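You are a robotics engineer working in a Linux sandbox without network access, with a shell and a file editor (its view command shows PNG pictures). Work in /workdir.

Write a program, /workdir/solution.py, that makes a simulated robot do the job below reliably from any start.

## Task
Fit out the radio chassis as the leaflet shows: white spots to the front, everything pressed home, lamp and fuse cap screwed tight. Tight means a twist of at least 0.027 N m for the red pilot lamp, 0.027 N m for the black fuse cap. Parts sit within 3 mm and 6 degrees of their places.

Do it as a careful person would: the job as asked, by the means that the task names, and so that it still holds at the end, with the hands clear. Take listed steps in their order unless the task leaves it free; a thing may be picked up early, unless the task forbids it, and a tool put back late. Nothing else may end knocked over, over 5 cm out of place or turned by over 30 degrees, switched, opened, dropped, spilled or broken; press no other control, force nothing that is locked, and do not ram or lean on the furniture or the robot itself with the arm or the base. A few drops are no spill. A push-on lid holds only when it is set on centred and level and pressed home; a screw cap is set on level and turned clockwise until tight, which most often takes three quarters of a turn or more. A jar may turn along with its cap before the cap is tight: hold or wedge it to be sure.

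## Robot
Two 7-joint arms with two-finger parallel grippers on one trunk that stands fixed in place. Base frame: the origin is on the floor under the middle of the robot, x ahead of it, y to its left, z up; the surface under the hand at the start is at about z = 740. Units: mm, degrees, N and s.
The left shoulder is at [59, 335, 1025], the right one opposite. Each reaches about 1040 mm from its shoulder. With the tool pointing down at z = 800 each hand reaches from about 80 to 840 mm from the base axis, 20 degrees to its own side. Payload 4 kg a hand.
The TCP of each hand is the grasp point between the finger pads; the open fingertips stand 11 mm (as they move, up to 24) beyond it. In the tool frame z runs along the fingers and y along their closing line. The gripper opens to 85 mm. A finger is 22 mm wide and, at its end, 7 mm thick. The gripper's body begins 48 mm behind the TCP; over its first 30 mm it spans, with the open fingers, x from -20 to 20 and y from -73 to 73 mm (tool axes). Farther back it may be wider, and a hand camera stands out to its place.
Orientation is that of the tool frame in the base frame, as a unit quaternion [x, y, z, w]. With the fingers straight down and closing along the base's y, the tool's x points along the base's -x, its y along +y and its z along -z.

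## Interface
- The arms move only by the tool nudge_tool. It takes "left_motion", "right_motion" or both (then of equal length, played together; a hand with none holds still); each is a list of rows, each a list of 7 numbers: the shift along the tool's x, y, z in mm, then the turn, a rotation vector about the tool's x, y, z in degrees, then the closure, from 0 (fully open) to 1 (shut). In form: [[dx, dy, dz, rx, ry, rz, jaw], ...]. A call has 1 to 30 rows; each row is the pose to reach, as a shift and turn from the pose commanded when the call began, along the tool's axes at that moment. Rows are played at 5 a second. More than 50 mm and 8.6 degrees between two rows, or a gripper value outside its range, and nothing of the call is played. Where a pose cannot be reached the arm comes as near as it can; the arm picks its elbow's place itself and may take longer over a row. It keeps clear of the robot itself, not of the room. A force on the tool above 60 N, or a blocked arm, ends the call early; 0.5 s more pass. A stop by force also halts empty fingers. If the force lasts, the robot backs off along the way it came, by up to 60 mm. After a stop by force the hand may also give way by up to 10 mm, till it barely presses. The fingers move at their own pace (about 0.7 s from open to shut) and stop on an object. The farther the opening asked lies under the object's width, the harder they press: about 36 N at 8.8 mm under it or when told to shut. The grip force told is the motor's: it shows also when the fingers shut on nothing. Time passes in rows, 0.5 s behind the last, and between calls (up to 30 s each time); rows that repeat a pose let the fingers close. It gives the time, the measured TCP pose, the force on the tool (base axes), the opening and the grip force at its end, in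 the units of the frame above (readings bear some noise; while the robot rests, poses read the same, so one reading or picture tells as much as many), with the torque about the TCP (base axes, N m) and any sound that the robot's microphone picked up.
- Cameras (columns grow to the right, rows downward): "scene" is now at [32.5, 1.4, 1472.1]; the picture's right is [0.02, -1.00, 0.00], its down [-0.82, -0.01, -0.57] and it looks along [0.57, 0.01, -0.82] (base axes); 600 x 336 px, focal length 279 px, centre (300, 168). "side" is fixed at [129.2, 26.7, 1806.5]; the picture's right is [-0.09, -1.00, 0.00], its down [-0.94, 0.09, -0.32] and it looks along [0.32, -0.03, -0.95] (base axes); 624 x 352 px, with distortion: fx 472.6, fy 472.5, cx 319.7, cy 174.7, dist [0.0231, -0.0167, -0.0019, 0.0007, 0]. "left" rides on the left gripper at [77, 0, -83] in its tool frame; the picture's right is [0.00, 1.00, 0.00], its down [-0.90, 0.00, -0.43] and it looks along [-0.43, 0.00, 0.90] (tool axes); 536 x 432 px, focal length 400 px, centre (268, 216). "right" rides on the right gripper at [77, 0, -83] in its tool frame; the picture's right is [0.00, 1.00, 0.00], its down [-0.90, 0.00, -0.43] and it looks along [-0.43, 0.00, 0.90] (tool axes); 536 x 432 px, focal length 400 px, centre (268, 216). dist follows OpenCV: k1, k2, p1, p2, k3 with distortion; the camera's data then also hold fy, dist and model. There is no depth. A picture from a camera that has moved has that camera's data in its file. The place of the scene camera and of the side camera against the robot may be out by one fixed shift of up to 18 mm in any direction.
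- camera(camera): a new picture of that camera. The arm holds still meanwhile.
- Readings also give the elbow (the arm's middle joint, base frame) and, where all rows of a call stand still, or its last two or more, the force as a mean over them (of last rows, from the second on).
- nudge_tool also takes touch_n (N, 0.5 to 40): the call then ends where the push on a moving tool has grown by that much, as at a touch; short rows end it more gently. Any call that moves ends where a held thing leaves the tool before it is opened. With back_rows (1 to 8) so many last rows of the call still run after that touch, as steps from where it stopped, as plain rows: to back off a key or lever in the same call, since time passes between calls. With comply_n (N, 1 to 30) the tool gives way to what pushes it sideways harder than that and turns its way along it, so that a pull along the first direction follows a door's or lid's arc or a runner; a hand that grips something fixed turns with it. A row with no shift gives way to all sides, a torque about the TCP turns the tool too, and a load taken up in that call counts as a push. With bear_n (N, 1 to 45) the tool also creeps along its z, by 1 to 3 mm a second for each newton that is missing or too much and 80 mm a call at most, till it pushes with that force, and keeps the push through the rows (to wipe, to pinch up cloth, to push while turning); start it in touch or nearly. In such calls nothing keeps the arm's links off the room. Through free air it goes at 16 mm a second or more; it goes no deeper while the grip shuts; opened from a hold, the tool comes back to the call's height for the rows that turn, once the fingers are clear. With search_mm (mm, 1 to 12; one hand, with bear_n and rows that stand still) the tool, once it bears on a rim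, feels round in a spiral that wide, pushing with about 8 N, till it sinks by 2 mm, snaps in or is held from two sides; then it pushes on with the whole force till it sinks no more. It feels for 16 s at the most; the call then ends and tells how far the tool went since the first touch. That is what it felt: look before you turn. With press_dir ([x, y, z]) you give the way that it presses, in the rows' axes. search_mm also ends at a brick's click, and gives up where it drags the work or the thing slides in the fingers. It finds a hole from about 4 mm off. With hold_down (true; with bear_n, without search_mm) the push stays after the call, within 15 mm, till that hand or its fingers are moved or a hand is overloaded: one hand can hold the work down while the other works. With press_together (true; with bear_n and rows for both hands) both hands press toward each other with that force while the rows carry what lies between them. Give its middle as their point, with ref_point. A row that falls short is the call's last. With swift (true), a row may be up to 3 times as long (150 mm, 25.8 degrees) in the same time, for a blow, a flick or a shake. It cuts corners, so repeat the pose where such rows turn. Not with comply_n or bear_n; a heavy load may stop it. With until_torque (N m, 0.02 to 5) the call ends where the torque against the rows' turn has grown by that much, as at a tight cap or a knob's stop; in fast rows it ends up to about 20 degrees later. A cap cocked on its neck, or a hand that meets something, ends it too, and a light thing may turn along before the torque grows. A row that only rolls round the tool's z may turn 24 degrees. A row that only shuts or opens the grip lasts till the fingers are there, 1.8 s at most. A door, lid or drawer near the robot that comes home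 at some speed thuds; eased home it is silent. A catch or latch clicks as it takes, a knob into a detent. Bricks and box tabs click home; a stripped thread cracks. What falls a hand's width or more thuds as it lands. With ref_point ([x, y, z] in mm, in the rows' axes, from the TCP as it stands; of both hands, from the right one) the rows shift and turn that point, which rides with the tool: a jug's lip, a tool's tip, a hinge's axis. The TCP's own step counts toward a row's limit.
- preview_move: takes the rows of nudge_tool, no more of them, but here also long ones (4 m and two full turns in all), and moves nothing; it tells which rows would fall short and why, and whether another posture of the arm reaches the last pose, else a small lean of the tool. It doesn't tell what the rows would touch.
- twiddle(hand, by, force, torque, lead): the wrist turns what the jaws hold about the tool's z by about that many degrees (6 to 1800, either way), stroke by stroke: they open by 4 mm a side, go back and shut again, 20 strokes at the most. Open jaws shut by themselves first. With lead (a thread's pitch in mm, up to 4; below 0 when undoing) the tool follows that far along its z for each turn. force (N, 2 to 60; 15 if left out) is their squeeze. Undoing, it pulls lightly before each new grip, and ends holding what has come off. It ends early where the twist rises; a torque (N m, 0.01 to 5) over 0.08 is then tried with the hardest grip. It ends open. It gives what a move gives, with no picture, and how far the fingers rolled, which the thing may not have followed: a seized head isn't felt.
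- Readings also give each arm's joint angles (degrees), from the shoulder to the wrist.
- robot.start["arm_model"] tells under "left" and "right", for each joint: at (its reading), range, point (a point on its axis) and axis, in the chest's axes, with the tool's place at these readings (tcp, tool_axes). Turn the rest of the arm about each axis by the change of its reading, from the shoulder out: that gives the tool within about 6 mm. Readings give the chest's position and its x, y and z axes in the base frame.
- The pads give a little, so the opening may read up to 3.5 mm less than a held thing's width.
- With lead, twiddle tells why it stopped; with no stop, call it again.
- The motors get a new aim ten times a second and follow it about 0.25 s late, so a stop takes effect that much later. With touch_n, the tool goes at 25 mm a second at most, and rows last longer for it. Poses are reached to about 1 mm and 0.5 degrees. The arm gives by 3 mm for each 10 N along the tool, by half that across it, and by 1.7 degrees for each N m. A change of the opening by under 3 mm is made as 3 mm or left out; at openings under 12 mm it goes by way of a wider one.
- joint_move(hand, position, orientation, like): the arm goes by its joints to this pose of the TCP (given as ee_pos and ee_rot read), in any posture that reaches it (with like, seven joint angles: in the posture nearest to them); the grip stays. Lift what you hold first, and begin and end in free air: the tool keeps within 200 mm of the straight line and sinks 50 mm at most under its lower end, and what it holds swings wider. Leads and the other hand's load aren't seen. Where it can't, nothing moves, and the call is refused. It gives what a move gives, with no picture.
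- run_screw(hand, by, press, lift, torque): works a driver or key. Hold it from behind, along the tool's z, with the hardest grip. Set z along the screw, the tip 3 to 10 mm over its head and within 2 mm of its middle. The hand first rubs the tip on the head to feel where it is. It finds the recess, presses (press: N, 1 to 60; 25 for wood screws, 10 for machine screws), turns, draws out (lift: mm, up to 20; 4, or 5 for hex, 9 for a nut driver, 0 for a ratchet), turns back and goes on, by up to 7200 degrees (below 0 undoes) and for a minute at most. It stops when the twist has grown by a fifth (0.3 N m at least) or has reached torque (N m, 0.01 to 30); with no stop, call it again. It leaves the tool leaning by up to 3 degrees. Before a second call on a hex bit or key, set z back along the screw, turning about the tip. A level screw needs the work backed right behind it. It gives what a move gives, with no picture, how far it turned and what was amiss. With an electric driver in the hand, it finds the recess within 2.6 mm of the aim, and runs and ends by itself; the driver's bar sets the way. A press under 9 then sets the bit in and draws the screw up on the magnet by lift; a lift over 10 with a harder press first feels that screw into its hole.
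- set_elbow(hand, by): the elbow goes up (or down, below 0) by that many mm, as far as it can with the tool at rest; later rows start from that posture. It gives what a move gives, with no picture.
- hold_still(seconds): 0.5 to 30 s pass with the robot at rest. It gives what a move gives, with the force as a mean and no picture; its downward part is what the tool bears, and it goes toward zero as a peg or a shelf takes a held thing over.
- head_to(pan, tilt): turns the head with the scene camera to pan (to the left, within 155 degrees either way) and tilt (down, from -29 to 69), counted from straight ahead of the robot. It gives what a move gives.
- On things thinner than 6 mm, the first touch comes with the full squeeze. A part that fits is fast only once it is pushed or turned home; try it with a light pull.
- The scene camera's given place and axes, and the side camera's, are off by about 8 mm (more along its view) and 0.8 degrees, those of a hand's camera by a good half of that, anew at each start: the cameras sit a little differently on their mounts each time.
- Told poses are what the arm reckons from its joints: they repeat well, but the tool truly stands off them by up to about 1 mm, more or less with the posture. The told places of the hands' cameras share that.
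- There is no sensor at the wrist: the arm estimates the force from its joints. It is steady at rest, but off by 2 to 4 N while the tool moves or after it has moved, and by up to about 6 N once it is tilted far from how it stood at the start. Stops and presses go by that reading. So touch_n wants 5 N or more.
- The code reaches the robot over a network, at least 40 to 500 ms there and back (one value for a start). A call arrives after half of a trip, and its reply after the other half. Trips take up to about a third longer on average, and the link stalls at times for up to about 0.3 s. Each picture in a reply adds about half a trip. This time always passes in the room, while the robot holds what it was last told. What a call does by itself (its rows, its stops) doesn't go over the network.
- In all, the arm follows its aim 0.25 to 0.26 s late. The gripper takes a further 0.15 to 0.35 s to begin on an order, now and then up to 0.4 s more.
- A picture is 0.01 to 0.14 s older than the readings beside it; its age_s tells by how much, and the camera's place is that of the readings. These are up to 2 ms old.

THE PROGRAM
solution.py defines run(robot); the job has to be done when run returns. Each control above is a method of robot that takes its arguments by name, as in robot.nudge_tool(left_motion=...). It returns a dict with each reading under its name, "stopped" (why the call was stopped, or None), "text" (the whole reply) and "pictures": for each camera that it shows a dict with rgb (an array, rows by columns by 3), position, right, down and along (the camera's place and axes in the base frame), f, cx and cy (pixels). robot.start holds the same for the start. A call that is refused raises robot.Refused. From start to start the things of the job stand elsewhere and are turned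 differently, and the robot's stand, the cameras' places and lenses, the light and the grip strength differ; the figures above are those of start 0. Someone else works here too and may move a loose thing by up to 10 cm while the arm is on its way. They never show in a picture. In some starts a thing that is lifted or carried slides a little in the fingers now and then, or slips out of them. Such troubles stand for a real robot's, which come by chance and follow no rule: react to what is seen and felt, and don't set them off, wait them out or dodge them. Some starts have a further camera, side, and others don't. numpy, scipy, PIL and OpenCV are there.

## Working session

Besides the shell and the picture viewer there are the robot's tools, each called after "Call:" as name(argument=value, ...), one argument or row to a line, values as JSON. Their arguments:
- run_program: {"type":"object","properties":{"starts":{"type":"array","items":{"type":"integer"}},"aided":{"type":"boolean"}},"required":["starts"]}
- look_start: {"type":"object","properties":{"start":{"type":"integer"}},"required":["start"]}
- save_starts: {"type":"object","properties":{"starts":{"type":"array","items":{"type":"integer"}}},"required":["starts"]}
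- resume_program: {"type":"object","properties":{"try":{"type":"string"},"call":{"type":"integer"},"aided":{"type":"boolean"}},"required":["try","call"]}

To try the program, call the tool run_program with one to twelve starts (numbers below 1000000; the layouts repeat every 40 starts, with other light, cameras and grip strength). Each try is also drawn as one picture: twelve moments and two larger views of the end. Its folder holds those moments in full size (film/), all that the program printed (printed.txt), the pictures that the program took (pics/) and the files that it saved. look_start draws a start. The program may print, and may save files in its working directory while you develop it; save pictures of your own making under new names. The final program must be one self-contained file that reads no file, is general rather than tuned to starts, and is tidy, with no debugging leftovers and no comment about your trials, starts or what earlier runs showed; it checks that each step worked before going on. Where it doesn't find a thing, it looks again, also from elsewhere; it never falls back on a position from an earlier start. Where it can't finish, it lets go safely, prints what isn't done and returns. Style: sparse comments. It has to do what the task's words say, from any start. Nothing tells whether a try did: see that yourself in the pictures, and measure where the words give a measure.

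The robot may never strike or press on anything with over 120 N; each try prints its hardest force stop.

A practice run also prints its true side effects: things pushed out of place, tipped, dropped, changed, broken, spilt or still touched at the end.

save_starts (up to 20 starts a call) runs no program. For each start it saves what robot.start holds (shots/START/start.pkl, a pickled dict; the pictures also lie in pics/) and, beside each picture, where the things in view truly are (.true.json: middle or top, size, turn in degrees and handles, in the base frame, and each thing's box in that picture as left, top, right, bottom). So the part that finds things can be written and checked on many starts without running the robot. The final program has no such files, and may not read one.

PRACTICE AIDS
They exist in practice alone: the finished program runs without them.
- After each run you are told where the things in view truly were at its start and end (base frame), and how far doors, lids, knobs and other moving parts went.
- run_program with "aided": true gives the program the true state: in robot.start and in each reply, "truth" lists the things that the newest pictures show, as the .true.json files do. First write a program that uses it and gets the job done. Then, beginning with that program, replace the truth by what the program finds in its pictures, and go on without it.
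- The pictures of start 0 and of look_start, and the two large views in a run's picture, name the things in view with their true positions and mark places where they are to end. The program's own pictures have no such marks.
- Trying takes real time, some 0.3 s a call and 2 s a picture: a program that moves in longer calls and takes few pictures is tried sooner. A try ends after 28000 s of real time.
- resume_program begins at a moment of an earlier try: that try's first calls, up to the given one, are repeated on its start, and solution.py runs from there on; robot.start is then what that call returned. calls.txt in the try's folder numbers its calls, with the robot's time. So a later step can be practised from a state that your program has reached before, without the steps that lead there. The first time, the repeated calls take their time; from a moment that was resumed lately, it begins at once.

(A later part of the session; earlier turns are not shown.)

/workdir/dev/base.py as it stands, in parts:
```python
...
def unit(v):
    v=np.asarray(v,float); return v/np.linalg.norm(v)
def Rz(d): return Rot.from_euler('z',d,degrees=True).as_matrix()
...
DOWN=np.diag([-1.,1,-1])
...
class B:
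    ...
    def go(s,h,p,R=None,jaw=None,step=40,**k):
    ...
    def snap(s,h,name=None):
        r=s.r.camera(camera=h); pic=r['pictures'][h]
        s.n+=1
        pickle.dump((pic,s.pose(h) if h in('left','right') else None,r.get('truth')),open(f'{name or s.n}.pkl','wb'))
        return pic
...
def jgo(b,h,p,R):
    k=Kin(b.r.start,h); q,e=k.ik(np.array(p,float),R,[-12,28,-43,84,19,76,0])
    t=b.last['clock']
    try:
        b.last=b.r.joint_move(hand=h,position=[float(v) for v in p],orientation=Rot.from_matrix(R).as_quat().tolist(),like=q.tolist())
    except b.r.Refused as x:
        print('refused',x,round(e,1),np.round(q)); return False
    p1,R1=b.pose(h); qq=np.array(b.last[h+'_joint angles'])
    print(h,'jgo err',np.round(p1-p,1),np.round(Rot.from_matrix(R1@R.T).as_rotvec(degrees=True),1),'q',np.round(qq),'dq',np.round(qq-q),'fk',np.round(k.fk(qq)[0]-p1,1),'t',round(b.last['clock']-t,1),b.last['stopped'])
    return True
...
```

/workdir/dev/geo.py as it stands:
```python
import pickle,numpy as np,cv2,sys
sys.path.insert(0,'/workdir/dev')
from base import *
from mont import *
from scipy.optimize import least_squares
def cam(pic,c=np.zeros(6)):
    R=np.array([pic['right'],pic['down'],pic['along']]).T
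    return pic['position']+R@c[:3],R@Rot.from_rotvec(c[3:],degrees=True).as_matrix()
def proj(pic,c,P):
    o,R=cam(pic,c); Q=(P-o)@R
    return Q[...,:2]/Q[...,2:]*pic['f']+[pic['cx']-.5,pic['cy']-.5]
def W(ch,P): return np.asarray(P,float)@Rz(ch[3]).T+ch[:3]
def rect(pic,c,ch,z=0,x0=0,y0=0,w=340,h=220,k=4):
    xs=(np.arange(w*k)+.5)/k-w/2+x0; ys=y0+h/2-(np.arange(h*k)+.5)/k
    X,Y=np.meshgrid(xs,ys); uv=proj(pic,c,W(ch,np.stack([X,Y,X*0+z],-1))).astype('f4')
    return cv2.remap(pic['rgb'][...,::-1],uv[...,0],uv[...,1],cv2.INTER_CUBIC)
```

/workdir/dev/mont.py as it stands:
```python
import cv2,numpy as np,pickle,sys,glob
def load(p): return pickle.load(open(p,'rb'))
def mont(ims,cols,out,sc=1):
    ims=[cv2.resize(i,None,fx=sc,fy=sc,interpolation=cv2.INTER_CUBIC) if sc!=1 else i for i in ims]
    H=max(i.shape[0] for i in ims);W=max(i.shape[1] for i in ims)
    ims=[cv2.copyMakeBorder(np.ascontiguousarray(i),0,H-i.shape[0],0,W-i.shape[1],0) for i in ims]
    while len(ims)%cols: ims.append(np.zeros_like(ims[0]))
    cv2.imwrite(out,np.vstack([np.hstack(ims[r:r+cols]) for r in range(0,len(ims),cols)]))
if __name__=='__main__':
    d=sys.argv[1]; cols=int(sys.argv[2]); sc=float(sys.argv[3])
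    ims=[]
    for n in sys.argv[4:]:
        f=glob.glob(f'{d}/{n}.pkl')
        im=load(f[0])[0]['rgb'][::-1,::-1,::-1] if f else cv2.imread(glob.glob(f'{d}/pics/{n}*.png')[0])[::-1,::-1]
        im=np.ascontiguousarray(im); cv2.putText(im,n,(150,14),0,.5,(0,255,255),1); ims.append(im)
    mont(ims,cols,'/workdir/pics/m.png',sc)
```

View /workdir/pics/m.png

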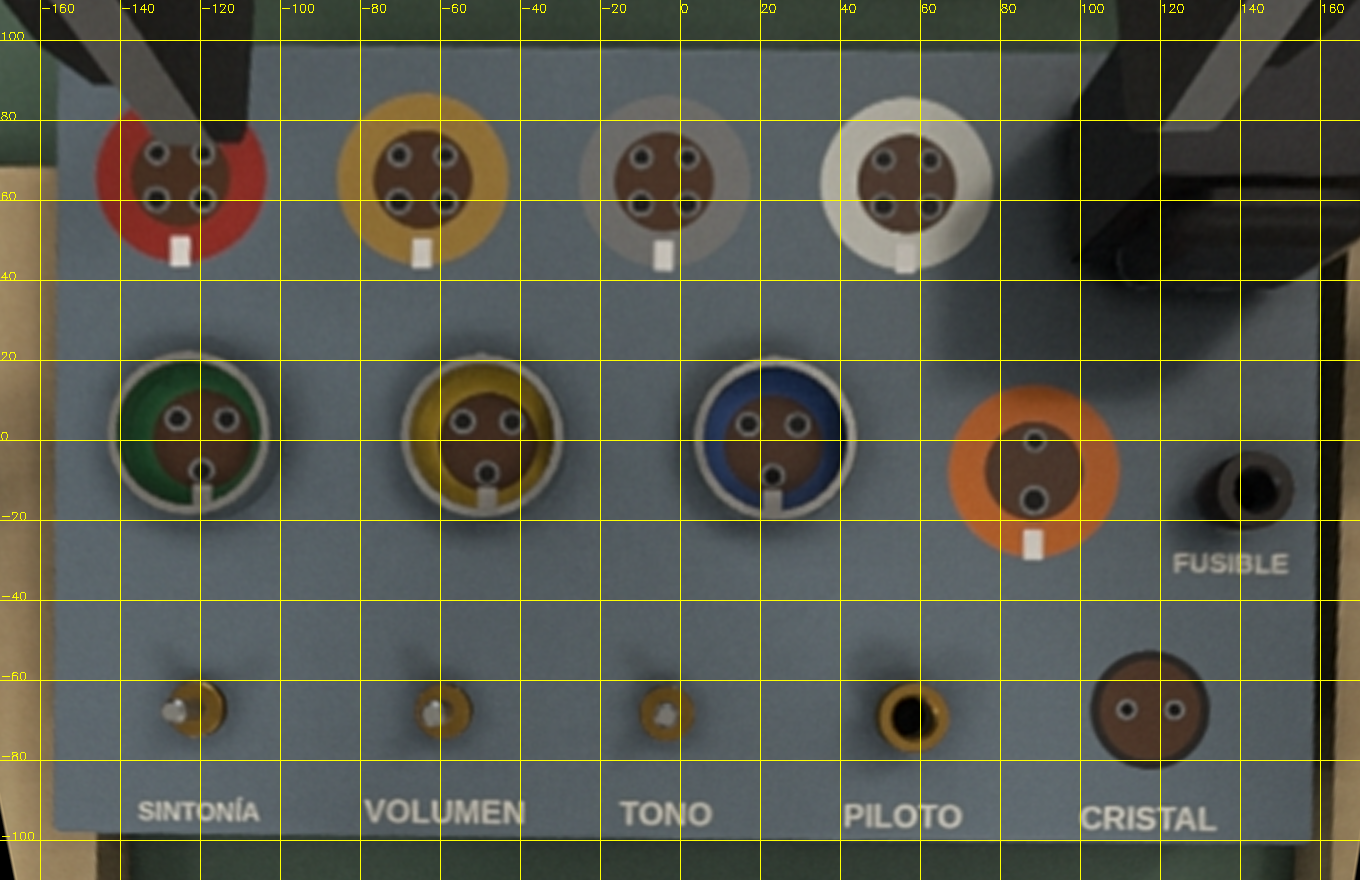

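```bash
cd /workdir; cat > dev/ba.py <<'E'
import sys;sys.path.insert(0,'dev')
from geo import *
BG=(108,100,90);BR=(45,55,78)
L={'red':(-125,66,21.5,(40,45,135)),'gold':(-64.5,65,21.5,(58,115,150)),'grey':(-4,65,21.5,(110,112,115)),'clear':(56.5,64,21.5,(160,170,172)),'cap':(88.3,-7.5,21.5,(42,88,170)),'xtal':(117.5,-67.5,15,(45,45,48))}
k=4
def tmpl(n):
    x,y,r,c=L[n]; w=26 if n!='xtal' else 19
    g=(np.arange(2*w*k)+.5)/k-w; X,Y=np.meshgrid(g,-g); D=np.hypot(X,Y)
    T=np.zeros(X.shape+(3,),'f4')+np.float32(BG); T[D<r]=c; T[D<12.7]=BR
    if n!='xtal': T[(abs(X)<2.5)&(Y<-15)&(Y>-22.5)]=(180,185,190)
    return cv2.GaussianBlur(T,(0,0),2),w
V=[(n[0],load(f'runs/005_start0/{n}.pkl')[0],n) for n in [f'R{i}' for i in range(11)]+[f'L{i}' for i in range(7)]]
C={'R':np.zeros(6),'L':np.zeros(6)};ch=np.array([526,-46,795,-91.]);N=list(L);XY=np.array([L[n][:2] for n in N],float)
for it in range(3):
    obs=[]
    for vi,(h,p,_) in enumerate(V):
        for i,n in enumerate(N):
            T,w=tmpl(n); m=12 if it==0 else 4
            I=rect(p,C[h],ch,0,*XY[i],2*(w+m),2*(w+m),k).astype('f4')
            S=cv2.matchTemplate(I,T,cv2.TM_CCOEFF_NORMED); _,s,_,(u,v)=cv2.minMaxLoc(S)
            if s<.8 or min(u,v)==0 or max(u,v)==S.shape[0]-1: continue
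            du=(S[v,u+1]-S[v,u-1])/2/(2*s-S[v,u+1]-S[v,u-1]);dv=(S[v+1,u]-S[v-1,u])/2/(2*s-S[v+1,u]-S[v-1,u])
            obs.append((vi,i,proj(p,C[h],W(ch,[XY[i,0]+(u+du)/k-m,XY[i,1]-(v+dv)/k+m,0])),s))
    def res(x):
        c={'R':x[:6],'L':x[6:12]};xy=x[13:].reshape(-1,2);c4=np.r_[ch[:2],x[12],ch[3]]
        return np.concatenate([proj(V[vi][1],c[V[vi][0]],W(c4,[*xy[i],0]))-uv for vi,i,uv,s in obs])
    r=least_squares(res,np.r_[C['R'],C['L'],ch[2],XY.ravel()],loss='soft_l1',f_scale=.5)
    x=r.x;C={'R':x[:6],'L':x[6:12]};ch[2]=x[12];XY=x[13:].reshape(-1,2)
    print(len(obs),np.sqrt(np.mean(r.fun**2)),np.round(x[:13],2));print(np.round(XY,2).tolist())
f=r.fun.reshape(-1,2)
for vi in range(len(V)):
    m=np.array([o[0]==vi for o in obs])
    if m.any(): print(V[vi][2],m.sum(),f[m].mean(0).round(2),f[m].std(0).round(2))
pickle.dump((C,ch,XY,obs),open('dev/cal0.pkl','wb'))
E
python3 dev/ba.py
```

```text
81 0.3431030442914117 [-1.6000e-01  2.9500e+00 -2.1300e+00  3.8000e-01  2.5000e-01 -2.7000e-01
 -2.2800e+00  5.0600e+00 -1.5000e-01  2.6000e-01 -2.0000e-01  4.6000e-01
  7.9399e+02]
[[-127.89, 66.86], [-66.74, 66.54], [-5.64, 66.28], [55.64, 65.95], [88.33, -6.57], [118.24, -66.84]]
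82 0.3629409025510312 [-5.0000e-02  3.0300e+00 -2.2200e+00  4.0000e-01  2.3000e-01 -2.7000e-01
 -2.1100e+00  5.1300e+00 -1.9000e-01  2.7000e-01 -2.3000e-01  4.8000e-01
  7.9396e+02]
[[-127.92, 66.84], [-66.75, 66.52], [-5.62, 66.22], [55.67, 65.96], [88.39, -6.61], [118.26, -66.88]]
82 0.36353148436944877 [-5.0000e-02  3.0300e+00 -2.2200e+00  4.0000e-01  2.3000e-01 -2.7000e-01
 -2.1000e+00  5.1300e+00 -1.9000e-01  2.7000e-01 -2.3000e-01  4.8000e-01
  7.9396e+02]
[[-127.92, 66.84], [-66.75, 66.52], [-5.62, 66.22], [55.67, 65.96], [88.39, -6.61], [118.26, -66.88]]
R0 5 [ 0.3  -0.17] [0.11 0.12]
R1 4 [ 0.22 -0.56] [0.16 0.07]
R2 5 [-0.32 -0.23] [0.06 0.18]
R3 4 [-0.07 -0.03] [0.15 0.08]
R4 5 [0.23 0.36] [0.21 0.2 ]
R5 5 [-0.26  0.39] [0.1  0.07]
R6 3 [-0.12  0.67] [0.14 0.03]
R7 6 [0.16 0.14] [0.15 0.09]
R8 5 [-0.26  0.02] [0.13 0.13]
R9 5 [ 0.13 -0.37] [0.12 0.25]
R10 4 [-0.02 -0.12] [0.23 0.04]
L0 6 [-0.42  0.29] [0.06 0.21]
L1 4 [-0.34  0.34] [0.18 0.05]
L2 5 [-0.22 -0.2 ] [0.23 0.04]
L3 4 [-0.09 -0.01] [0.06 0.22]
L4 4 [0.4  0.13] [0.15 0.08]
L5 5 [ 1.03 -0.2 ] [0.26 0.22]
L6 3 [ 0.17 -0.53] [0.07 0.23]
```

```bash
cd /workdir; cat > dev/meas.py <<'E'
import sys;sys.path.insert(0,'dev')
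from geo import *
C,ch,XY,obs=load('dev/cal0.pkl'); ch[3]-=.27
V=[(n[0],load(f'runs/005_start0/{n}.pkl')[0],n) for n in [f'R{i}' for i in range(11)]+[f'L{i}' for i in range(7)]]
def med(z,x,y,w,h,k): return np.median([rect(p,C[a],ch,z,x,y,w,h,k) for a,p,_ in V],0).astype('u1')
def grid(im,x0,y0,w,h,k,st=5):
    im=im.copy()
    for x in range(int(np.ceil((x0-w/2)/st))*st,int(x0+w/2),st):
        u=int((x-x0+w/2)*k); im[::6,u]=(0,255,255); cv2.putText(im,str(x),(u,10),0,.35,(0,255,255))
    for y in range(int(np.ceil((y0-h/2+.1)/st))*st,int(y0+h/2),st):
        v=int((y0+h/2-y)*k); im[v,::6]=(0,255,255); cv2.putText(im,str(y),(0,v),0,.35,(0,255,255))
    return im
def vrect(p,c,o,ax,up,w,h,k):
    xs=(np.arange(w*k)+.5)/k-w/2; ys=h/2-(np.arange(h*k)+.5)/k
    X,Y=np.meshgrid(xs,ys); uv=proj(p,c,np.asarray(o)+X[...,None]*ax+Y[...,None]*up).astype('f4')
    return cv2.remap(p['rgb'][...,::-1],uv[...,0],uv[...,1],cv2.INTER_CUBIC)
if __name__=='__main__':
    M=med(0,0,0,340,220,4); cv2.imwrite('dev/top.png',M)
    g=M.astype(float)
    # holes
    G=g.mean(2).astype('f4'); gx=(np.arange(33)-16)/4; D=np.hypot(*np.meshgrid(gx,gx)); T=np.where(D<2.1,25,np.where(D<3.1,110,55)).astype('f4')
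    S=cv2.matchTemplate(G,cv2.GaussianBlur(T,(0,0),1.5),cv2.TM_CCOEFF_NORMED)
    pk=np.argwhere((S==cv2.dilate(S,np.ones((9,9))))&(S>.75)); out=[]
    for v,u in pk:
        s=S[v,u];du=(S[v,u+1]-S[v,u-1])/2/(2*s-S[v,u+1]-S[v,u-1]);dv=(S[v+1,u]-S[v-1,u])/2/(2*s-S[v+1,u]-S[v-1,u])
        out.append((round(float((u+du+16.5)/4-170),2),round(float(110-(v+dv+16.5)/4),2)))
    print(sorted(out))
    b=g[...,0]-g[...,2]; 
    px=np.abs(np.diff(g[500:700].mean(0),axis=0)).sum(1); print('x edges',(np.argmax(px[:80])+1)/4-170,(np.argmax(px[-80:])+len(px)-80+1)/4-170)
    py=np.abs(np.diff(g[:,200:900].mean(1),axis=0)).sum(1); print('y edges',110-(np.argmax(py[:60])+1)/4,110-(np.argmax(py[-50:])+len(py)-50+1)/4)
    ims=[]
    for z,x,y in[(16,-122,-66),(16,-58,-66),(16,-4,-66),(12,56,-66),(12,139,-10)]:
        ims.append(grid(med(z,x,y,30,30,10),x,y,30,30,10))
    P=[load(f'runs/005_start0/Rlow{i}.pkl')[0] for i in(0,1)]
    for i,x,y in[(0,-58,-66),(1,56,-66),(1,139,-10),(0,-50,1)]:
        o=W(ch,[x,y,10]);d=o-P[i]['position'];ax=unit(np.cross(d,[0,0,1]))
        w,k=(30,10) if y!=1 else (50,6)
        ims.append(grid(vrect(P[i],C['R'],o,ax,np.array([0,0,1.]),w,w,k),0,10,w,w,k))
    ims.append(grid(med(52,125,65,75,75,4),125,65,75,75,4,10))
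    mont([np.clip(i*1.5,0,255).astype('u1') for i in ims],5,'pics/m.png')
E
python3 dev/meas.py
```

```text
[(-134.45, 72.37), (-134.41, 60.65), (-128.79, 5.07), (-122.74, 72.31), (-122.73, 60.62), (-122.53, -7.83), (-116.3, 5.1), (-73.0, 72.22), (-72.98, 60.61), (-61.43, 72.19), (-61.41, 60.62), (-56.26, 5.03), (-50.08, -7.84), (-43.91, 5.0), (-11.66, 60.59), (-11.66, 72.16), (-0.08, 60.6), (-0.08, 72.15), (16.09, 5.04), (22.3, -7.8), (28.49, 5.02), (88.62, 1.5)]
x edges -160.0 159.25
y edges 99.75 -100.0
```

View /workdir/pics/m.png

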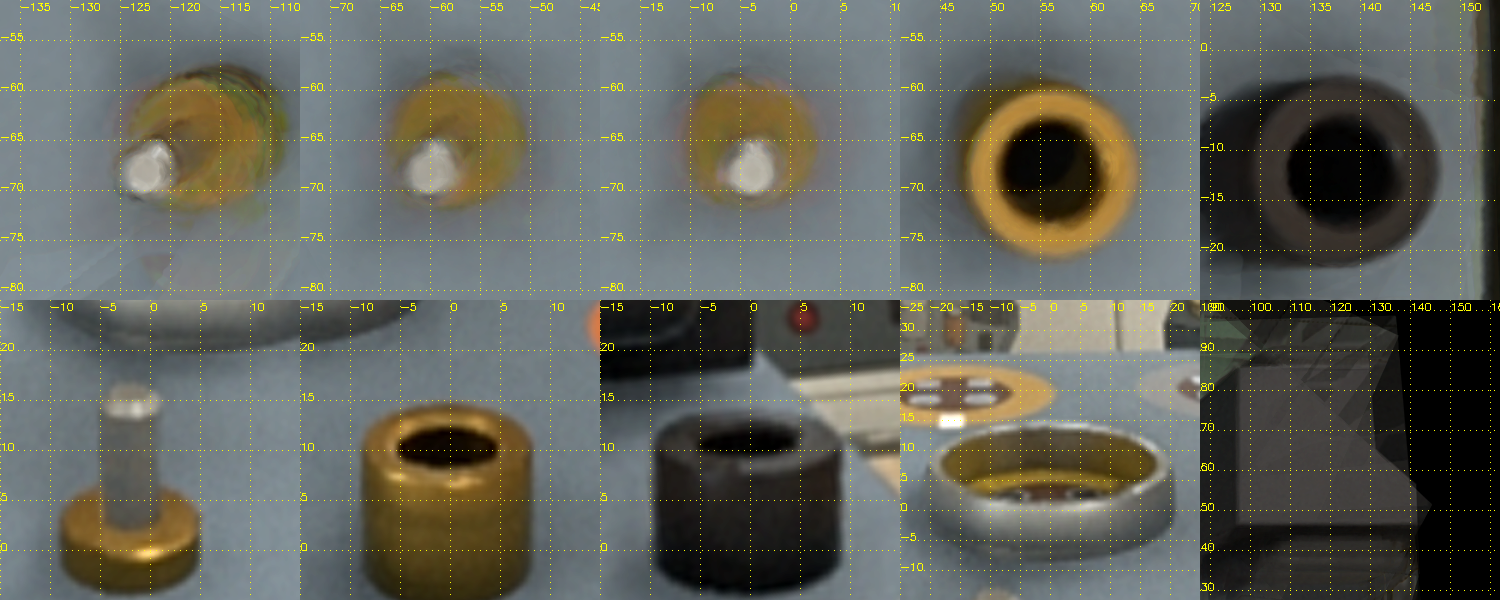

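```bash
cd /workdir
python3 - <<'E'
import sys;sys.path.insert(0,'dev')
from meas import *
ims=[]
for n in('G0','G0.55','G1','Gs'):
    p=load(f'runs/005_start0/{n}.pkl')[0]
    im=vrect(p,C['L'],np.array([449.8,-130,960+70.]),np.array([-1.,0,0]),np.array([0,0,1.]),200,210,4)
    ims.append(grid((255*(im/255.)**.6).astype('u1'),0,70,200,210,4,10)[:,(60 if n!='Gs' else 130):(460 if n!='Gs' else 800)])
cv2.imwrite('pics/m.png',np.hstack(ims))
E
```

```text
(no output)
```

View /workdir/pics/m.png

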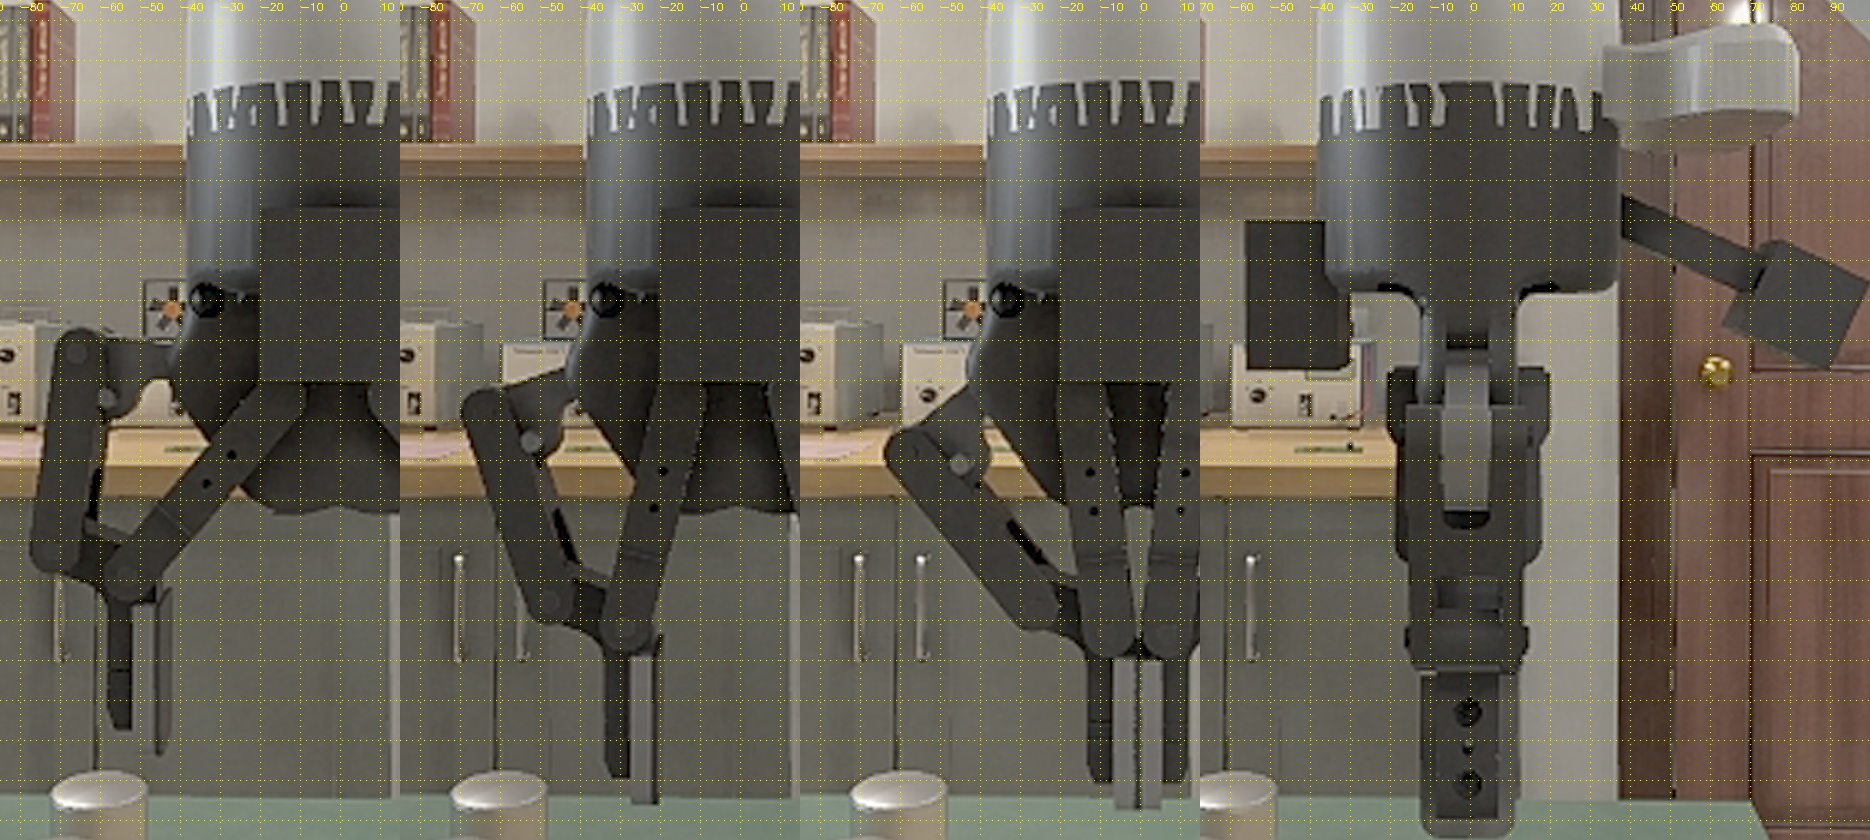

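```bash
cd /workdir
cat >> dev/base.py <<'E'

def rep(b,h,tag):
    r=b.last
    extra=[l for l in r['text'].split('\n') if not l.startswith(('left_','right_','chest','head','clock'))]
    print(tag,r['clock'],r[h+'_ee_pos'],'F',r[h+'_force'],'M',r[h+'_moment'],'w',r[h+'_grip_width'],r[h+'_finger_force'],r['stopped'],extra or '')
def truth(b,names,cam='scene'):
    r=b.r.camera(camera=cam)
    for t in r.get('truth',[]):
        if any(n in t['name'] for n in names): print('   T',t['name'],t['centre'],t['yaw'],t['tilt'],t['foot_top_z'],{a:v for a,v in t.items() if a not in('name','centre','size','yaw','tilt','foot_top_z','box')})
def rows(b,h,rr,**k):
    b.last=b.r.nudge_tool(**{h+'_motion':[[float(v) for v in r]+[b.jaw[h]] for r in rr]},**k); return b.last
def grip(b,h,w):
    b.jaw[h]=float(np.clip(1-w/85,0,1)); rows(b,h,[[0]*6]*2)
def CH(x,y,z): return Rz(-91.27)@[x,y,z]+[526,-46,795]
E
sed -i "s/^        print(h,'go'.*/        if s.last['stopped'] or np.linalg.norm(p1-p)>1.5: print(h,'go',np.round(p,1),'err',np.round(p1-p,1),s.last['stopped'])/; s/^    print(h,'jgo err'/    if b.last['stopped']: print(h,'jgo err'/" dev/base.py
cat dev/base.py > solution.py; cat >> solution.py <<'E'
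def run(robot):
    b=B(robot); h='right'; R=Rz(-60)@DOWN
    jgo(b,'left',[420,380,1020],DOWN)
    for name,p,w,s in[('lamp',(482,-316),16,(56,-68)),('fuse',(479,-396),19,(137,-12))]:
        grip(b,h,w+16); jgo(b,h,[*p,880],R); b.go(h,[*p,787]); grip(b,h,0); rep(b,h,'grip')
        b.go(h,[*p,880]); rep(b,h,'lift'); b.go(h,CH(*s,85),R); b.go(h,CH(*s,55),R); b.snap(h,name+'0'); rep(b,h,'hover'); truth(b,[name],h)
        rows(b,h,[[0,0,2*i,0,0,0] for i in range(1,11)],touch_n=6); rep(b,h,'touch'); truth(b,[name],h)
        for k in range(3):
            b.last=robot.twiddle(hand=h,by=360,force=15,torque=.04,lead=1.5); rep(b,h,'twiddle'); truth(b,[name],h)
        b.snap(h,name+'1')
        grip(b,h,w+16); b.go(h,CH(*s,100),R)
    for name,p,w,s in[('tuning',(401,-353),38,(-122,-68)),('small',(404,-273),26,(-60,-68)),('small',(398,-433),26,(-4+2,-68))]:
        grip(b,h,w+16); jgo(b,h,[*p,880],R); b.go(h,[*p,785]); grip(b,h,0); rep(b,h,'grip')
        b.go(h,[*p,880]); b.go(h,CH(*s,85),R); b.go(h,CH(*s,48),R); b.snap(h,name+'0'); rep(b,h,'hover')
        rows(b,h,[[0,0,2*i,0,0,0] for i in range(1,12)],touch_n=6); rep(b,h,'touch'); truth(b,[name],h)
        rows(b,h,[[0]*6]*5,bear_n=30,search_mm=4); rep(b,h,'search'); truth(b,[name],h)
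        grip(b,h,w+16); b.go(h,CH(*s,100),R)
    truth(b,['knob','chassis','lamp','fuse'])
E
```

```text
(no output)
```

Call:
run_program(
  starts=[0],
  aided=true,
)

```text
start 0: the program ran to its end; ended at 304 s after 84 calls; force stops 0; side effects: none; picture: runs/006_start0/film.png
truly, at the start (base frame, mm): radio chassis middle [526.0, -46.0, 793.0], turned -91.0 degrees; black fuse cap middle [479.0, -396.0, 762.0], turned -92.0 degrees; red pilot lamp middle [482.0, -316.0, 764.0], turned -92.0 degrees; tuning knob middle [401.0, -353.0, 768.0], turned -92.0 degrees; small radio knob middle [404.0, -273.0, 768.0], turned -92.0 degrees; small radio knob middle [398.0, -433.0, 768.0], turned -92.0 degrees; black crystal holder middle [519.0, 166.0, 768.0], turned -1.0 degrees; orange capacitor middle [581.0, 254.0, 782.0], turned -1.0 degrees; green plug-in coil middle [461.0, 257.0, 778.0], turned -1.0 degrees; yellow plug-in coil middle [635.0, 237.0, 754.0], turned -170.0 degrees; blue plug-in coil middle [349.0, 273.0, 754.0], turned 3.0 degrees; screening can middle [574.0, -280.0, 791.0], turned -92.0 degrees; screening can middle [571.0, -360.0, 791.0], turned -92.0 degrees; screening can middle [568.0, -440.0, 791.0], turned -92.0 degrees; red radio valve middle [523.0, 346.0, 793.0], turned -1.0 degrees; gold radio valve middle [551.0, 421.0, 756.0], turned 101.0 degrees
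truly, at the end (base frame, mm): radio chassis middle [526.0, -46.0, 793.0], turned -91.0 degrees; black fuse cap middle [511.0, -184.0, 809.0], turned -43.0 degrees; red pilot lamp middle [457.0, -101.0, 812.0], turned -18.0 degrees; tuning knob middle [461.0, 77.0, 808.0], turned -92.0 degrees; small radio knob middle [459.0, 15.0, 808.0], turned -92.0 degrees; small radio knob middle [458.0, -41.0, 807.0], turned -93.0 degrees; black crystal holder middle [519.0, 166.0, 768.0], turned -1.0 degrees; orange capacitor middle [581.0, 254.0, 782.0], turned -1.0 degrees; green plug-in coil middle [461.0, 257.0, 778.0], turned -1.0 degrees; yellow plug-in coil middle [635.0, 237.0, 754.0], turned -170.0 degrees; blue plug-in coil middle [349.0, 273.0, 754.0], turned 3.0 degrees; screening can middle [574.0, -280.0, 791.0], turned -92.0 degrees; screening can middle [571.0, -360.0, 791.0], turned -92.0 degrees; screening can middle [568.0, -440.0, 791.0], turned -92.0 degrees; red radio valve middle [523.0, 346.0, 793.0], turned -1.0 degrees; gold radio valve middle [551.0, 421.0, 756.0], turned 101.0 degrees
o sides; the commanded pose is now the measured one ["right joints allow a turn about the tool's z of: [300.0, -140.0]", 'the right tool went since the first touch: [-0.3, -0.2, 0.1]', 'stopped in row 5 (right hand): it sank and bears again, or is held from two sides; the commanded pose is now the measured one']
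   T small radio knob [459.0, 15.0, 808.0] -92.0 1 [799.0, 818.0] {}
   T small radio knob [398.0, -433.0, 768.0] -92.0 0 [759.0, 777.0] {}
grip 287.8 [398.1, -431.8, 784.5] F [-0.9, -2.2, -0.6] M [0.04, -0.19, -0.04] w 25.6 35.5 None ["right joints allow a turn about the tool's z of: [360.0, -110.0]"]
right go [458.1 -42.5 880. ] err [ 1.8 -0.2  1.9] None
hover 292.9 [457.7, -42.8, 843.0] F [-1.4, -1.1, -1.3] M [0.1, -0.22, -0.07] w 25.6 35.8 None ["right joints allow a turn about the tool's z of: [310.0, -140.0]"]
touch 294.9 [458.2, -42.7, 835.4] F [-2.0, 0.0, 1.1] M [-0.19, -0.35, -0.05] w 25.6 35.4 stopped in row 6 (right hand): the force on the tool changed by as much as was asked; the commanded pose now lies on the row's line, as far along as the tool got ["right joints allow a turn about the tool's z of: [310.0, -140.0]", "stopped in row 6 (right hand): the force on the tool changed by as much as was asked; the commanded pose now lies on the row's line, as far along as the tool got"]
   T small radio knob [459.0, 15.0, 808.0] -92.0 0 [799.0, 817.0] {}
   T small radio knob [459.0, -44.0, 819.0] -93.0 1 [810.0, 828.0] {}
search 300.9 [457.3, -39.5, 823.1] F [-0.3, 0.8, 0.8] M [-0.29, 0.05, -0.01] w 25.6 36.4 stopped in row 5 (right hand): it sank and bears again, or is held from two sides; the commanded pose is now the measured one ["right joints allow a turn about the tool's z of: [310.0, -140.0]", 'the right tool went since the first touch: [-1.0, 3.4, -12.3]', 'heard: snap', 'stopped in row 5 (right hand): it sank and bears again, or is held from two sides; the commanded pose is now the measured one']
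   T small radio knob [459.0, 15.0, 808.0] -92.0 0 [799.0, 817.0] {}
   T small radio knob [458.0, -41.0, 807.0] -93.0 0 [798.0, 816.0] {}
   T radio chassis [526.0, -46.0, 793.0] -91.0 0 [740.0, 846.0] {}
   T black fuse cap [511.0, -184.0, 809.0] -43.0 0 [796.0, 822.0] {}
   T red pilot lamp [457.0, -101.0, 812.0] -18.0 0 [796.0, 827.0] {}
   T tuning knob [461.0, 77.0, 808.0] -92.0 0 [799.0, 817.0] {}
   T small radio knob [459.0, 15.0, 808.0] -92.0 0 [799.0, 817.0] {}
   T small radio knob [458.0, -41.0, 807.0] -93.0 0 [798.0, 816.0] {}
```

```bash
cd /workdir; cat > dev/pp.sh <<'E'
#!/bin/bash
sed -E -e "s/\"(right|left) joints allow a turn about the tool's z of: \[[^]]*\]\",? ?//g; s/[\"']stopped in row[^]]*\]$/]/; s/; the commanded pose (now lies|is now)[^[]*//; s/stopped in row ([0-9]+) \((right|left) hand\)/S\1/; s/the force on the tool changed by as much as was asked/touch/; s/\[\]//; s/the (right|left) tool went since the first touch/went/; s/\.0([],])/\1/g" "$1"
E
chmod +x dev/pp.sh; dev/pp.sh runs/006_start0/printed.txt | head -52 | cut -c1-330
```

```text
grip 11.7 [482.4, -315.3, 786.2] F [-1.7, 2, -0.1] M [-0.3, -0.3, 0.06] w 16.0 35.4 None 
lift 13.1 [482.1, -316, 880.9] F [-0.7, 0.6, -1.9] M [0, -0.24, 0.07] w 16.0 35.7 None 
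hover 16.1 [456.5, -100.6, 850.2] F [-0.4, 1.6, 0.7] M [-0.28, -0.02, 0.03] w 16.0 36.1 None 
   T red pilot lamp [457, -101, 829] -92.0 0 [813, 844] {}
touch 18.4 [456.7, -100.1, 841.3] F [-1.6, 0.1, -0.7] M [-0.08, -0.13, -0.15] w 16.0 35.2 S7: touch
   T red pilot lamp [457, -101, 820] -92.0 0 [805, 836] {}
twiddle 40.6 [456.7, -100.5, 839.1] F [1.4, 0.6, -1.6] M [-0.15, 0.31, -0.23] w 24.4 0.1 None ['fingers rolled: 360.0', 'strokes: 3']
   T red pilot lamp [457, -101, 815] -86.0 0 [799, 830] {}
twiddle 72.7 [456.4, -101, 838.1] F [-0.8, -0.9, 2] M [0.06, -0.11, -0.1] w 24.4 0.1 None ['fingers rolled: 360.0', 'strokes: 4']
   T red pilot lamp [457, -101, 813] -85.0 0 [798, 829] {}
twiddle 101.5 [456.4, -101.3, 836.7] F [-0.1, 1.3, 0.6] M [-0.25, 0.02, 0.05] w 24.4 0.1 the twist at the wrist rose to the torque asked for ['fingers rolled: 262.0', 'strokes: 4', 'stopped: the twist at the wrist rose to the torque asked for']
   T red pilot lamp [457, -101, 812] -18.0 0 [796, 827] {}
right go [ 456.8 -100.5  895. ] err [ -0.8  -0.9 -14. ] None
grip 124.9 [479.5, -395.6, 786.6] F [-1.2, 0, -0.3] M [-0.07, -0.13, 0.03] w 18.8 35.9 None 
lift 126.2 [478.8, -397, 880] F [-1.3, 0.6, -0.2] M [-0.17, -0.07, -0.1] w 18.8 36.4 None 
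hover 129.3 [512, -182.8, 850.3] F [-1.1, -1.2, -1.2] M [0.11, -0.11, -0.09] w 18.8 36.1 None 
   T black fuse cap [512, -183, 825] -93.0 0 [812, 838] {}
touch 131.4 [511.8, -183, 842.8] F [-0.9, -0.1, 0] M [-0.11, 0.04, -0.02] w 18.8 35.3 S6: touch
   T black fuse cap [512, -183, 818] -93.0 0 [805, 831] {}
twiddle 153.8 [510, -183.3, 843.4] F [-0.8, -0.3, -0.2] M [0.09, -0.2, -0.02] w 28.4 0.1 None ['fingers rolled: 360.0', 'strokes: 3']
   T black fuse cap [511, -184, 812] -93.0 0 [799, 825] {}
twiddle 185.9 [510.9, -184.1, 842.5] F [-1.2, -0.4, -1.5] M [0, -0.12, -0.02] w 28.4 0.1 None ['fingers rolled: 360.0', 'strokes: 4']
   T black fuse cap [511, -184, 811] -94.0 0 [798, 824] {}
twiddle 215.7 [511, -184.3, 840.4] F [-3.1, 0.4, -1.6] M [-0.14, -0.41, -0.04] w 28.4 0.1 the twist at the wrist rose to the torque asked for ['fingers rolled: 272.0', 'strokes: 4', 'stopped: the twist at the wrist rose to the torque asked for']
   T black fuse cap [511, -184, 809] -43.0 0 [796, 822] {}
right go [ 511.  -182.7  895. ] err [ -0.9  -0.7 -10.7] None
right go [ 401 -353  785] err [-1.5  0.2 -0.1] None
grip 240.1 [399.8, -352.3, 785] F [-1.7, -0.1, 1.4] M [0, -0.18, 0.06] w 37.2 35.8 None 
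hover 245.6 [461.3, 77, 842.7] F [-2.4, -0.3, -0.1] M [0.01, -0.29, 0.15] w 37.2 35.3 None 
touch 247.8 [460.6, 77.9, 834.6] F [-3.4, -0.8, 1.5] M [0.05, -0.31, 0.02] w 37.2 35.0 S7: touch
   T tuning knob [461, 77, 817] -92.0 0 [808, 827] {}
search 250.8 [460.1, 78.2, 825.4] F [-4.1, 0.5, 1.9] M [-0.14, -0.59, 0.09] w 37.2 35.3 S5: it sank and bears again, or is held from two sides['went: [-0.4, 0.4, -9]', ]
   T tuning knob [461, 77, 808] -92.0 0 [799, 817] {}
grip 261.2 [403.9, -272.4, 785.4] F [-1.4, -0.2, -0.1] M [-0.13, -0.2, 0.03] w 25.6 35.4 None 
right go [459.3  15.5 880. ] err [ 0.3 -0.2 -1.7] None
hover 266.0 [459.5, 15.7, 843.8] F [0.9, -0.6, -1.7] M [0.05, 0.12, 0.08] w 25.6 35.2 None 
touch 268.2 [459.1, 16, 834.6] F [0.7, -1.2, -2.5] M [0.13, 0.24, 0.01] w 25.6 36.0 S7: touch
   T small radio knob [460, 15, 817] -92.0 0 [808, 826] {}
   T small radio knob [398, -433, 768] -92.0 0 [759, 777] {}
search 277.0 [458.8, 16, 825.9] F [-0.8, -0.7, -0.4] M [0.14, 0.2, -0.02] w 25.6 35.9 S5: it sank and bears again, or is held from two sides['went: [-0.3, -0.2, 0.1]', ]
   T small radio knob [459, 15, 808] -92.0 1 [799, 818] {}
   T small radio knob [398, -433, 768] -92.0 0 [759, 777] {}
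grip 287.8 [398.1, -431.8, 784.5] F [-0.9, -2.2, -0.6] M [0.04, -0.19, -0.04] w 25.6 35.5 None 
right go [458.1 -42.5 880. ] err [ 1.8 -0.2  1.9] None
hover 292.9 [457.7, -42.8, 843] F [-1.4, -1.1, -1.3] M [0.1, -0.22, -0.07] w 25.6 35.8 None 
touch 294.9 [458.2, -42.7, 835.4] F [-2, 0, 1.1] M [-0.19, -0.35, -0.05] w 25.6 35.4 S6: touch
   T small radio knob [459, 15, 808] -92.0 0 [799, 817] {}
   T small radio knob [459, -44, 819] -93.0 1 [810, 828] {}
search 300.9 [457.3, -39.5, 823.1] F [-0.3, 0.8, 0.8] M [-0.29, 0.05, -0.01] w 25.6 36.4 S5: it sank and bears again, or is held from two sides['went: [-1, 3.4, -12.3]', 'heard: snap', ]
   T small radio knob [459, 15, 808] -92.0 0 [799, 817] {}
   T small radio knob [458, -41, 807] -93.0 0 [798, 816] {}
   T radio chassis [526, -46, 793] -91.0 0 [740, 846] {}
```

```bash
cd /workdir; cat >> dev/base.py <<'E'
def rep(b,h,tag):
    r=b.last
    extra=[l for l in r['text'].split('\n') if not l.startswith(('left','right','chest','head p','clock','stopped'))]
    print(tag,r['clock'],r[h+'_ee_pos'],'F',r[h+'_force'],'w',r[h+'_grip_width'],(r['stopped'] or '')[15:75],extra or '',{k:v for k,v in r.items() if k not in b.r.start} if extra else '')
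E
cat dev/base.py > solution.py; cat >> solution.py <<'E'
def run(robot):
    b=B(robot); h='right'; R=Rz(-60)@DOWN
    jgo(b,'left',[420,380,1020],DOWN)
    def press(h,name):
        for f in (8,15,25,40):
            rows(b,h,[[0,0,1.5*i,0,0,0] for i in range(1,21)],touch_n=f); rep(b,h,f'press{f}'); truth(b,[name],h)
    for name,p,w,s in[('tuning',(401,-353),38,(-122,-68))]:
        grip(b,h,w+16); jgo(b,h,[*p,880],R); b.go(h,[*p,787]); b.go(h,[*p,787]); grip(b,h,0)
        b.go(h,[*p,880]); b.go(h,CH(*s,85),R); b.go(h,CH(*s,48),R);b.go(h,CH(*s,48),R); rep(b,h,'hover')
        press(h,name)
        grip(b,h,w+16); b.go(h,CH(*s,100),R)
    jgo(b,'right',[420,-380,1020],R)
    h='left'
    for name,p,w,s,top,H in[('crystal',(519,166),24,(118,-66),789,41),('capac',(581,254),30,(88,-6),819,73),('green',(461,257),28,(-122,0),810,64),('red radio',(523,346),30,(-128,66),841,95)]:
        d=20 if H<60 else 30
        R0=Rz(-1)@DOWN; R=Rz(-91.27)@DOWN
        grip(b,h,w+16); jgo(b,h,[*p,930],R0); b.go(h,[*p,top+23-d]);b.go(h,[*p,top+23-d]); grip(b,h,0); rep(b,h,'grip '+name)
        b.go(h,[*p,950]); jgo(b,h,CH(*s,H+23-d+60),R); b.go(h,CH(*s,H+23-d+6),R); b.go(h,CH(*s,H+23-d+6),R); rep(b,h,'hover'); print(CH(*s,0).round(1)); b.snap(h,name[:3]); truth(b,[name],h)
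        press(h,name)
        rows(b,h,[[0]*6]*5,bear_n=30,search_mm=4); rep(b,h,'search'); truth(b,[name],h); b.snap(h,name[:3]+'1')
        grip(b,h,w+16); b.go(h,CH(*s,150),R)
    jgo(b,'left',[420,380,1020],DOWN)
    h='right';R=Rz(90)@DOWN
    for name,p,w,s,top,H in[('can',(574,-280),47,(-122,0),823,64)]:
        d=30
        grip(b,h,w+16); jgo(b,h,[*p,930],R); b.go(h,[*p,top+23-d]);b.go(h,[*p,top+23-d]); grip(b,h,0); rep(b,h,'grip '+name)
        R=DOWN
        b.go(h,[*p,950]); jgo(b,h,CH(*s,H+23-d+60),Rz(50)@DOWN); b.snap(h,'can'); b.go(h,CH(*s,H+23-d+14),touch_n=8); rep(b,h,'hover'); b.snap(h,'can1')
        press(h,name)
        grip(b,h,w+12); b.go(h,CH(*s,130))
E
```

```text
(no output)
```

Call:
run_program(
  starts=[0],
  aided=true,
)

```text
start 0: the program ran to its end; ended at 372 s after 138 calls; force stops 0; side effects: none; picture: runs/007_start0/film.png
truly, at the start (base frame, mm): radio chassis middle [526.0, -46.0, 793.0], turned -91.0 degrees; black fuse cap middle [479.0, -396.0, 762.0], turned -92.0 degrees; red pilot lamp middle [482.0, -316.0, 764.0], turned -92.0 degrees; tuning knob middle [401.0, -353.0, 768.0], turned -92.0 degrees; small radio knob middle [404.0, -273.0, 768.0], turned -92.0 degrees; small radio knob middle [398.0, -433.0, 768.0], turned -92.0 degrees; black crystal holder middle [519.0, 166.0, 768.0], turned -1.0 degrees; orange capacitor middle [581.0, 254.0, 782.0], turned -1.0 degrees; green plug-in coil middle [461.0, 257.0, 778.0], turned -1.0 degrees; yellow plug-in coil middle [635.0, 237.0, 754.0], turned -170.0 degrees; blue plug-in coil middle [349.0, 273.0, 754.0], turned 3.0 degrees; screening can middle [574.0, -280.0, 791.0], turned -92.0 degrees; screening can middle [571.0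, -360.0, 791.0], turned -92.0 degrees; screening can middle [568.0, -440.0, 791.0], turned -92.0 degrees; red radio valve middle [523.0, 346.0, 793.0], turned -1.0 degrees; gold radio valve middle [551.0, 421.0, 756.0], turned 101.0 degrees
truly, at the end (base frame, mm): radio chassis middle [526.0, -46.0, 793.0], turned -91.0 degrees; black fuse cap middle [479.0, -396.0, 762.0], turned -92.0 degrees; red pilot lamp middle [482.0, -316.0, 764.0], turned -92.0 degrees; tuning knob middle [461.0, 78.0, 808.0], turned -92.0 degrees; small radio knob middle [404.0, -273.0, 768.0], turned -92.0 degrees; small radio knob middle [398.0, -433.0, 768.0], turned -92.0 degrees; black crystal holder middle [457.0, -163.0, 804.0], turned -91.0 degrees; orange capacitor middle [541.0, -194.0, 809.0], turned -174.0 degrees; green plug-in coil middle [528.0, 76.0, 813.0], turned -91.0 degrees; yellow plug-in coil middle [635.0, 237.0, 754.0], turned -170.0 degrees; blue plug-in coil middle [349.0, 273.0, 754.0], turned 3.0 degrees; screening can middle [529.0, 76.0, 826.0], turned -133.0 degrees; screening can middle [571.0, -360.0, 791.0], turned -92.0 degrees; screening can middle [568.0, -440.0, 791.0], turned -92.0 degrees; red radio valve middle [595.0, 81.0, 829.0], turned -91.0 degrees; gold radio valve middle [551.0, 421.0, 756.0], turned 101.0 degrees
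ol changed by as much as   
   T red radio valve [595.0, 79.0, 834.0] -92.0 2 [786.0, 882.0] {}
press40 293.8 [596.0, 79.4, 869.6] F [-10.2, 4.4, 37.2] w 32.8  ['heard: snap'] {"left joints allow a turn about the tool's z of": [330.0, -90.0], 'heard': 'snap'}
   T red radio valve [596.0, 79.0, 829.0] -91.0 2 [781.0, 877.0] {}
search 310.7 [594.5, 82.4, 869.3] F [-3.1, -1.6, 5.4] w 32.8  ['the left tool went since the first touch: [-1.8, 2.7, -0.3]'] {'left_mean force': [-1.25, -0.12, 7.89], 'right_mean force': [-2.7, 0.32, -1.22], "left joints allow a turn about the tool's z of": [320.0, -100.0], 'the left tool went since the first touch': [-1.8, 2.7, -0.3]}
   T red radio valve [595.0, 81.0, 829.0] -92.0 1 [781.0, 876.0] {}
left go [594.8  80.5 945. ] err [-0.8  1.  -3.5] None
grip can 344.9 [573.7, -279.4, 816.7] F [-2.4, -0.7, -0.8] w 46.8   
hover 353.6 [528.8, 75.8, 866.1] F [-1.6, -0.2, -0.6] w 46.8   
press8 357.1 [529.5, 76.2, 853.1] F [-2.0, -0.7, 1.4] w 46.8 14 (right hand): the force on the tool changed by as much as  
   T screening can [529.0, 76.0, 827.0] -132.0 0 [795.0, 859.0] {}
   T screening can [571.0, -360.0, 791.0] -92.0 0 [759.0, 823.0] {}
   T screening can [568.0, -440.0, 791.0] -92.0 0 [759.0, 823.0] {}
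press15 359.6 [529.7, 76.3, 853.1] F [-2.3, -0.6, 0.9] w 46.8 9 (right hand): the force on the tool changed by as much as   
   T screening can [529.0, 76.0, 827.0] -132.0 0 [795.0, 859.0] {}
   T screening can [571.0, -360.0, 791.0] -92.0 0 [759.0, 823.0] {}
   T screening can [568.0, -440.0, 791.0] -92.0 0 [759.0, 823.0] {}
press25 363.8 [530.0, 77.2, 847.7] F [-2.3, -0.7, -0.4] w 46.8 17 (right hand): the force on the tool changed by as much as ['heard: snap'] {"right joints allow a turn about the tool's z of": [30.0, -360.0], 'heard': 'snap', 'stopped in row 17 (right hand)': "the force on the tool changed by as much as was asked; the commanded pose now lies on the row's line, as far along as the tool got"}
   T screening can [529.0, 76.0, 826.0] -133.0 0 [794.0, 858.0] {}
   T screening can [571.0, -360.0, 791.0] -92.0 0 [759.0, 823.0] {}
   T screening can [568.0, -440.0, 791.0] -92.0 0 [759.0, 823.0] {}
press40 368.5 [531.0, 78.4, 838.1] F [-5.2, -3.5, 27.8] w 46.8   
   T screening can [529.0, 76.0, 826.0] -133.0 0 [794.0, 858.0] {}
   T screening can [571.0, -360.0, 791.0] -92.0 0 [759.0, 823.0] {}
   T screening can [568.0, -440.0, 791.0] -92.0 0 [759.0, 823.0] {}
right go [528.7  76.  925. ] err [ -1.1  -2.  -20.8] None
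```

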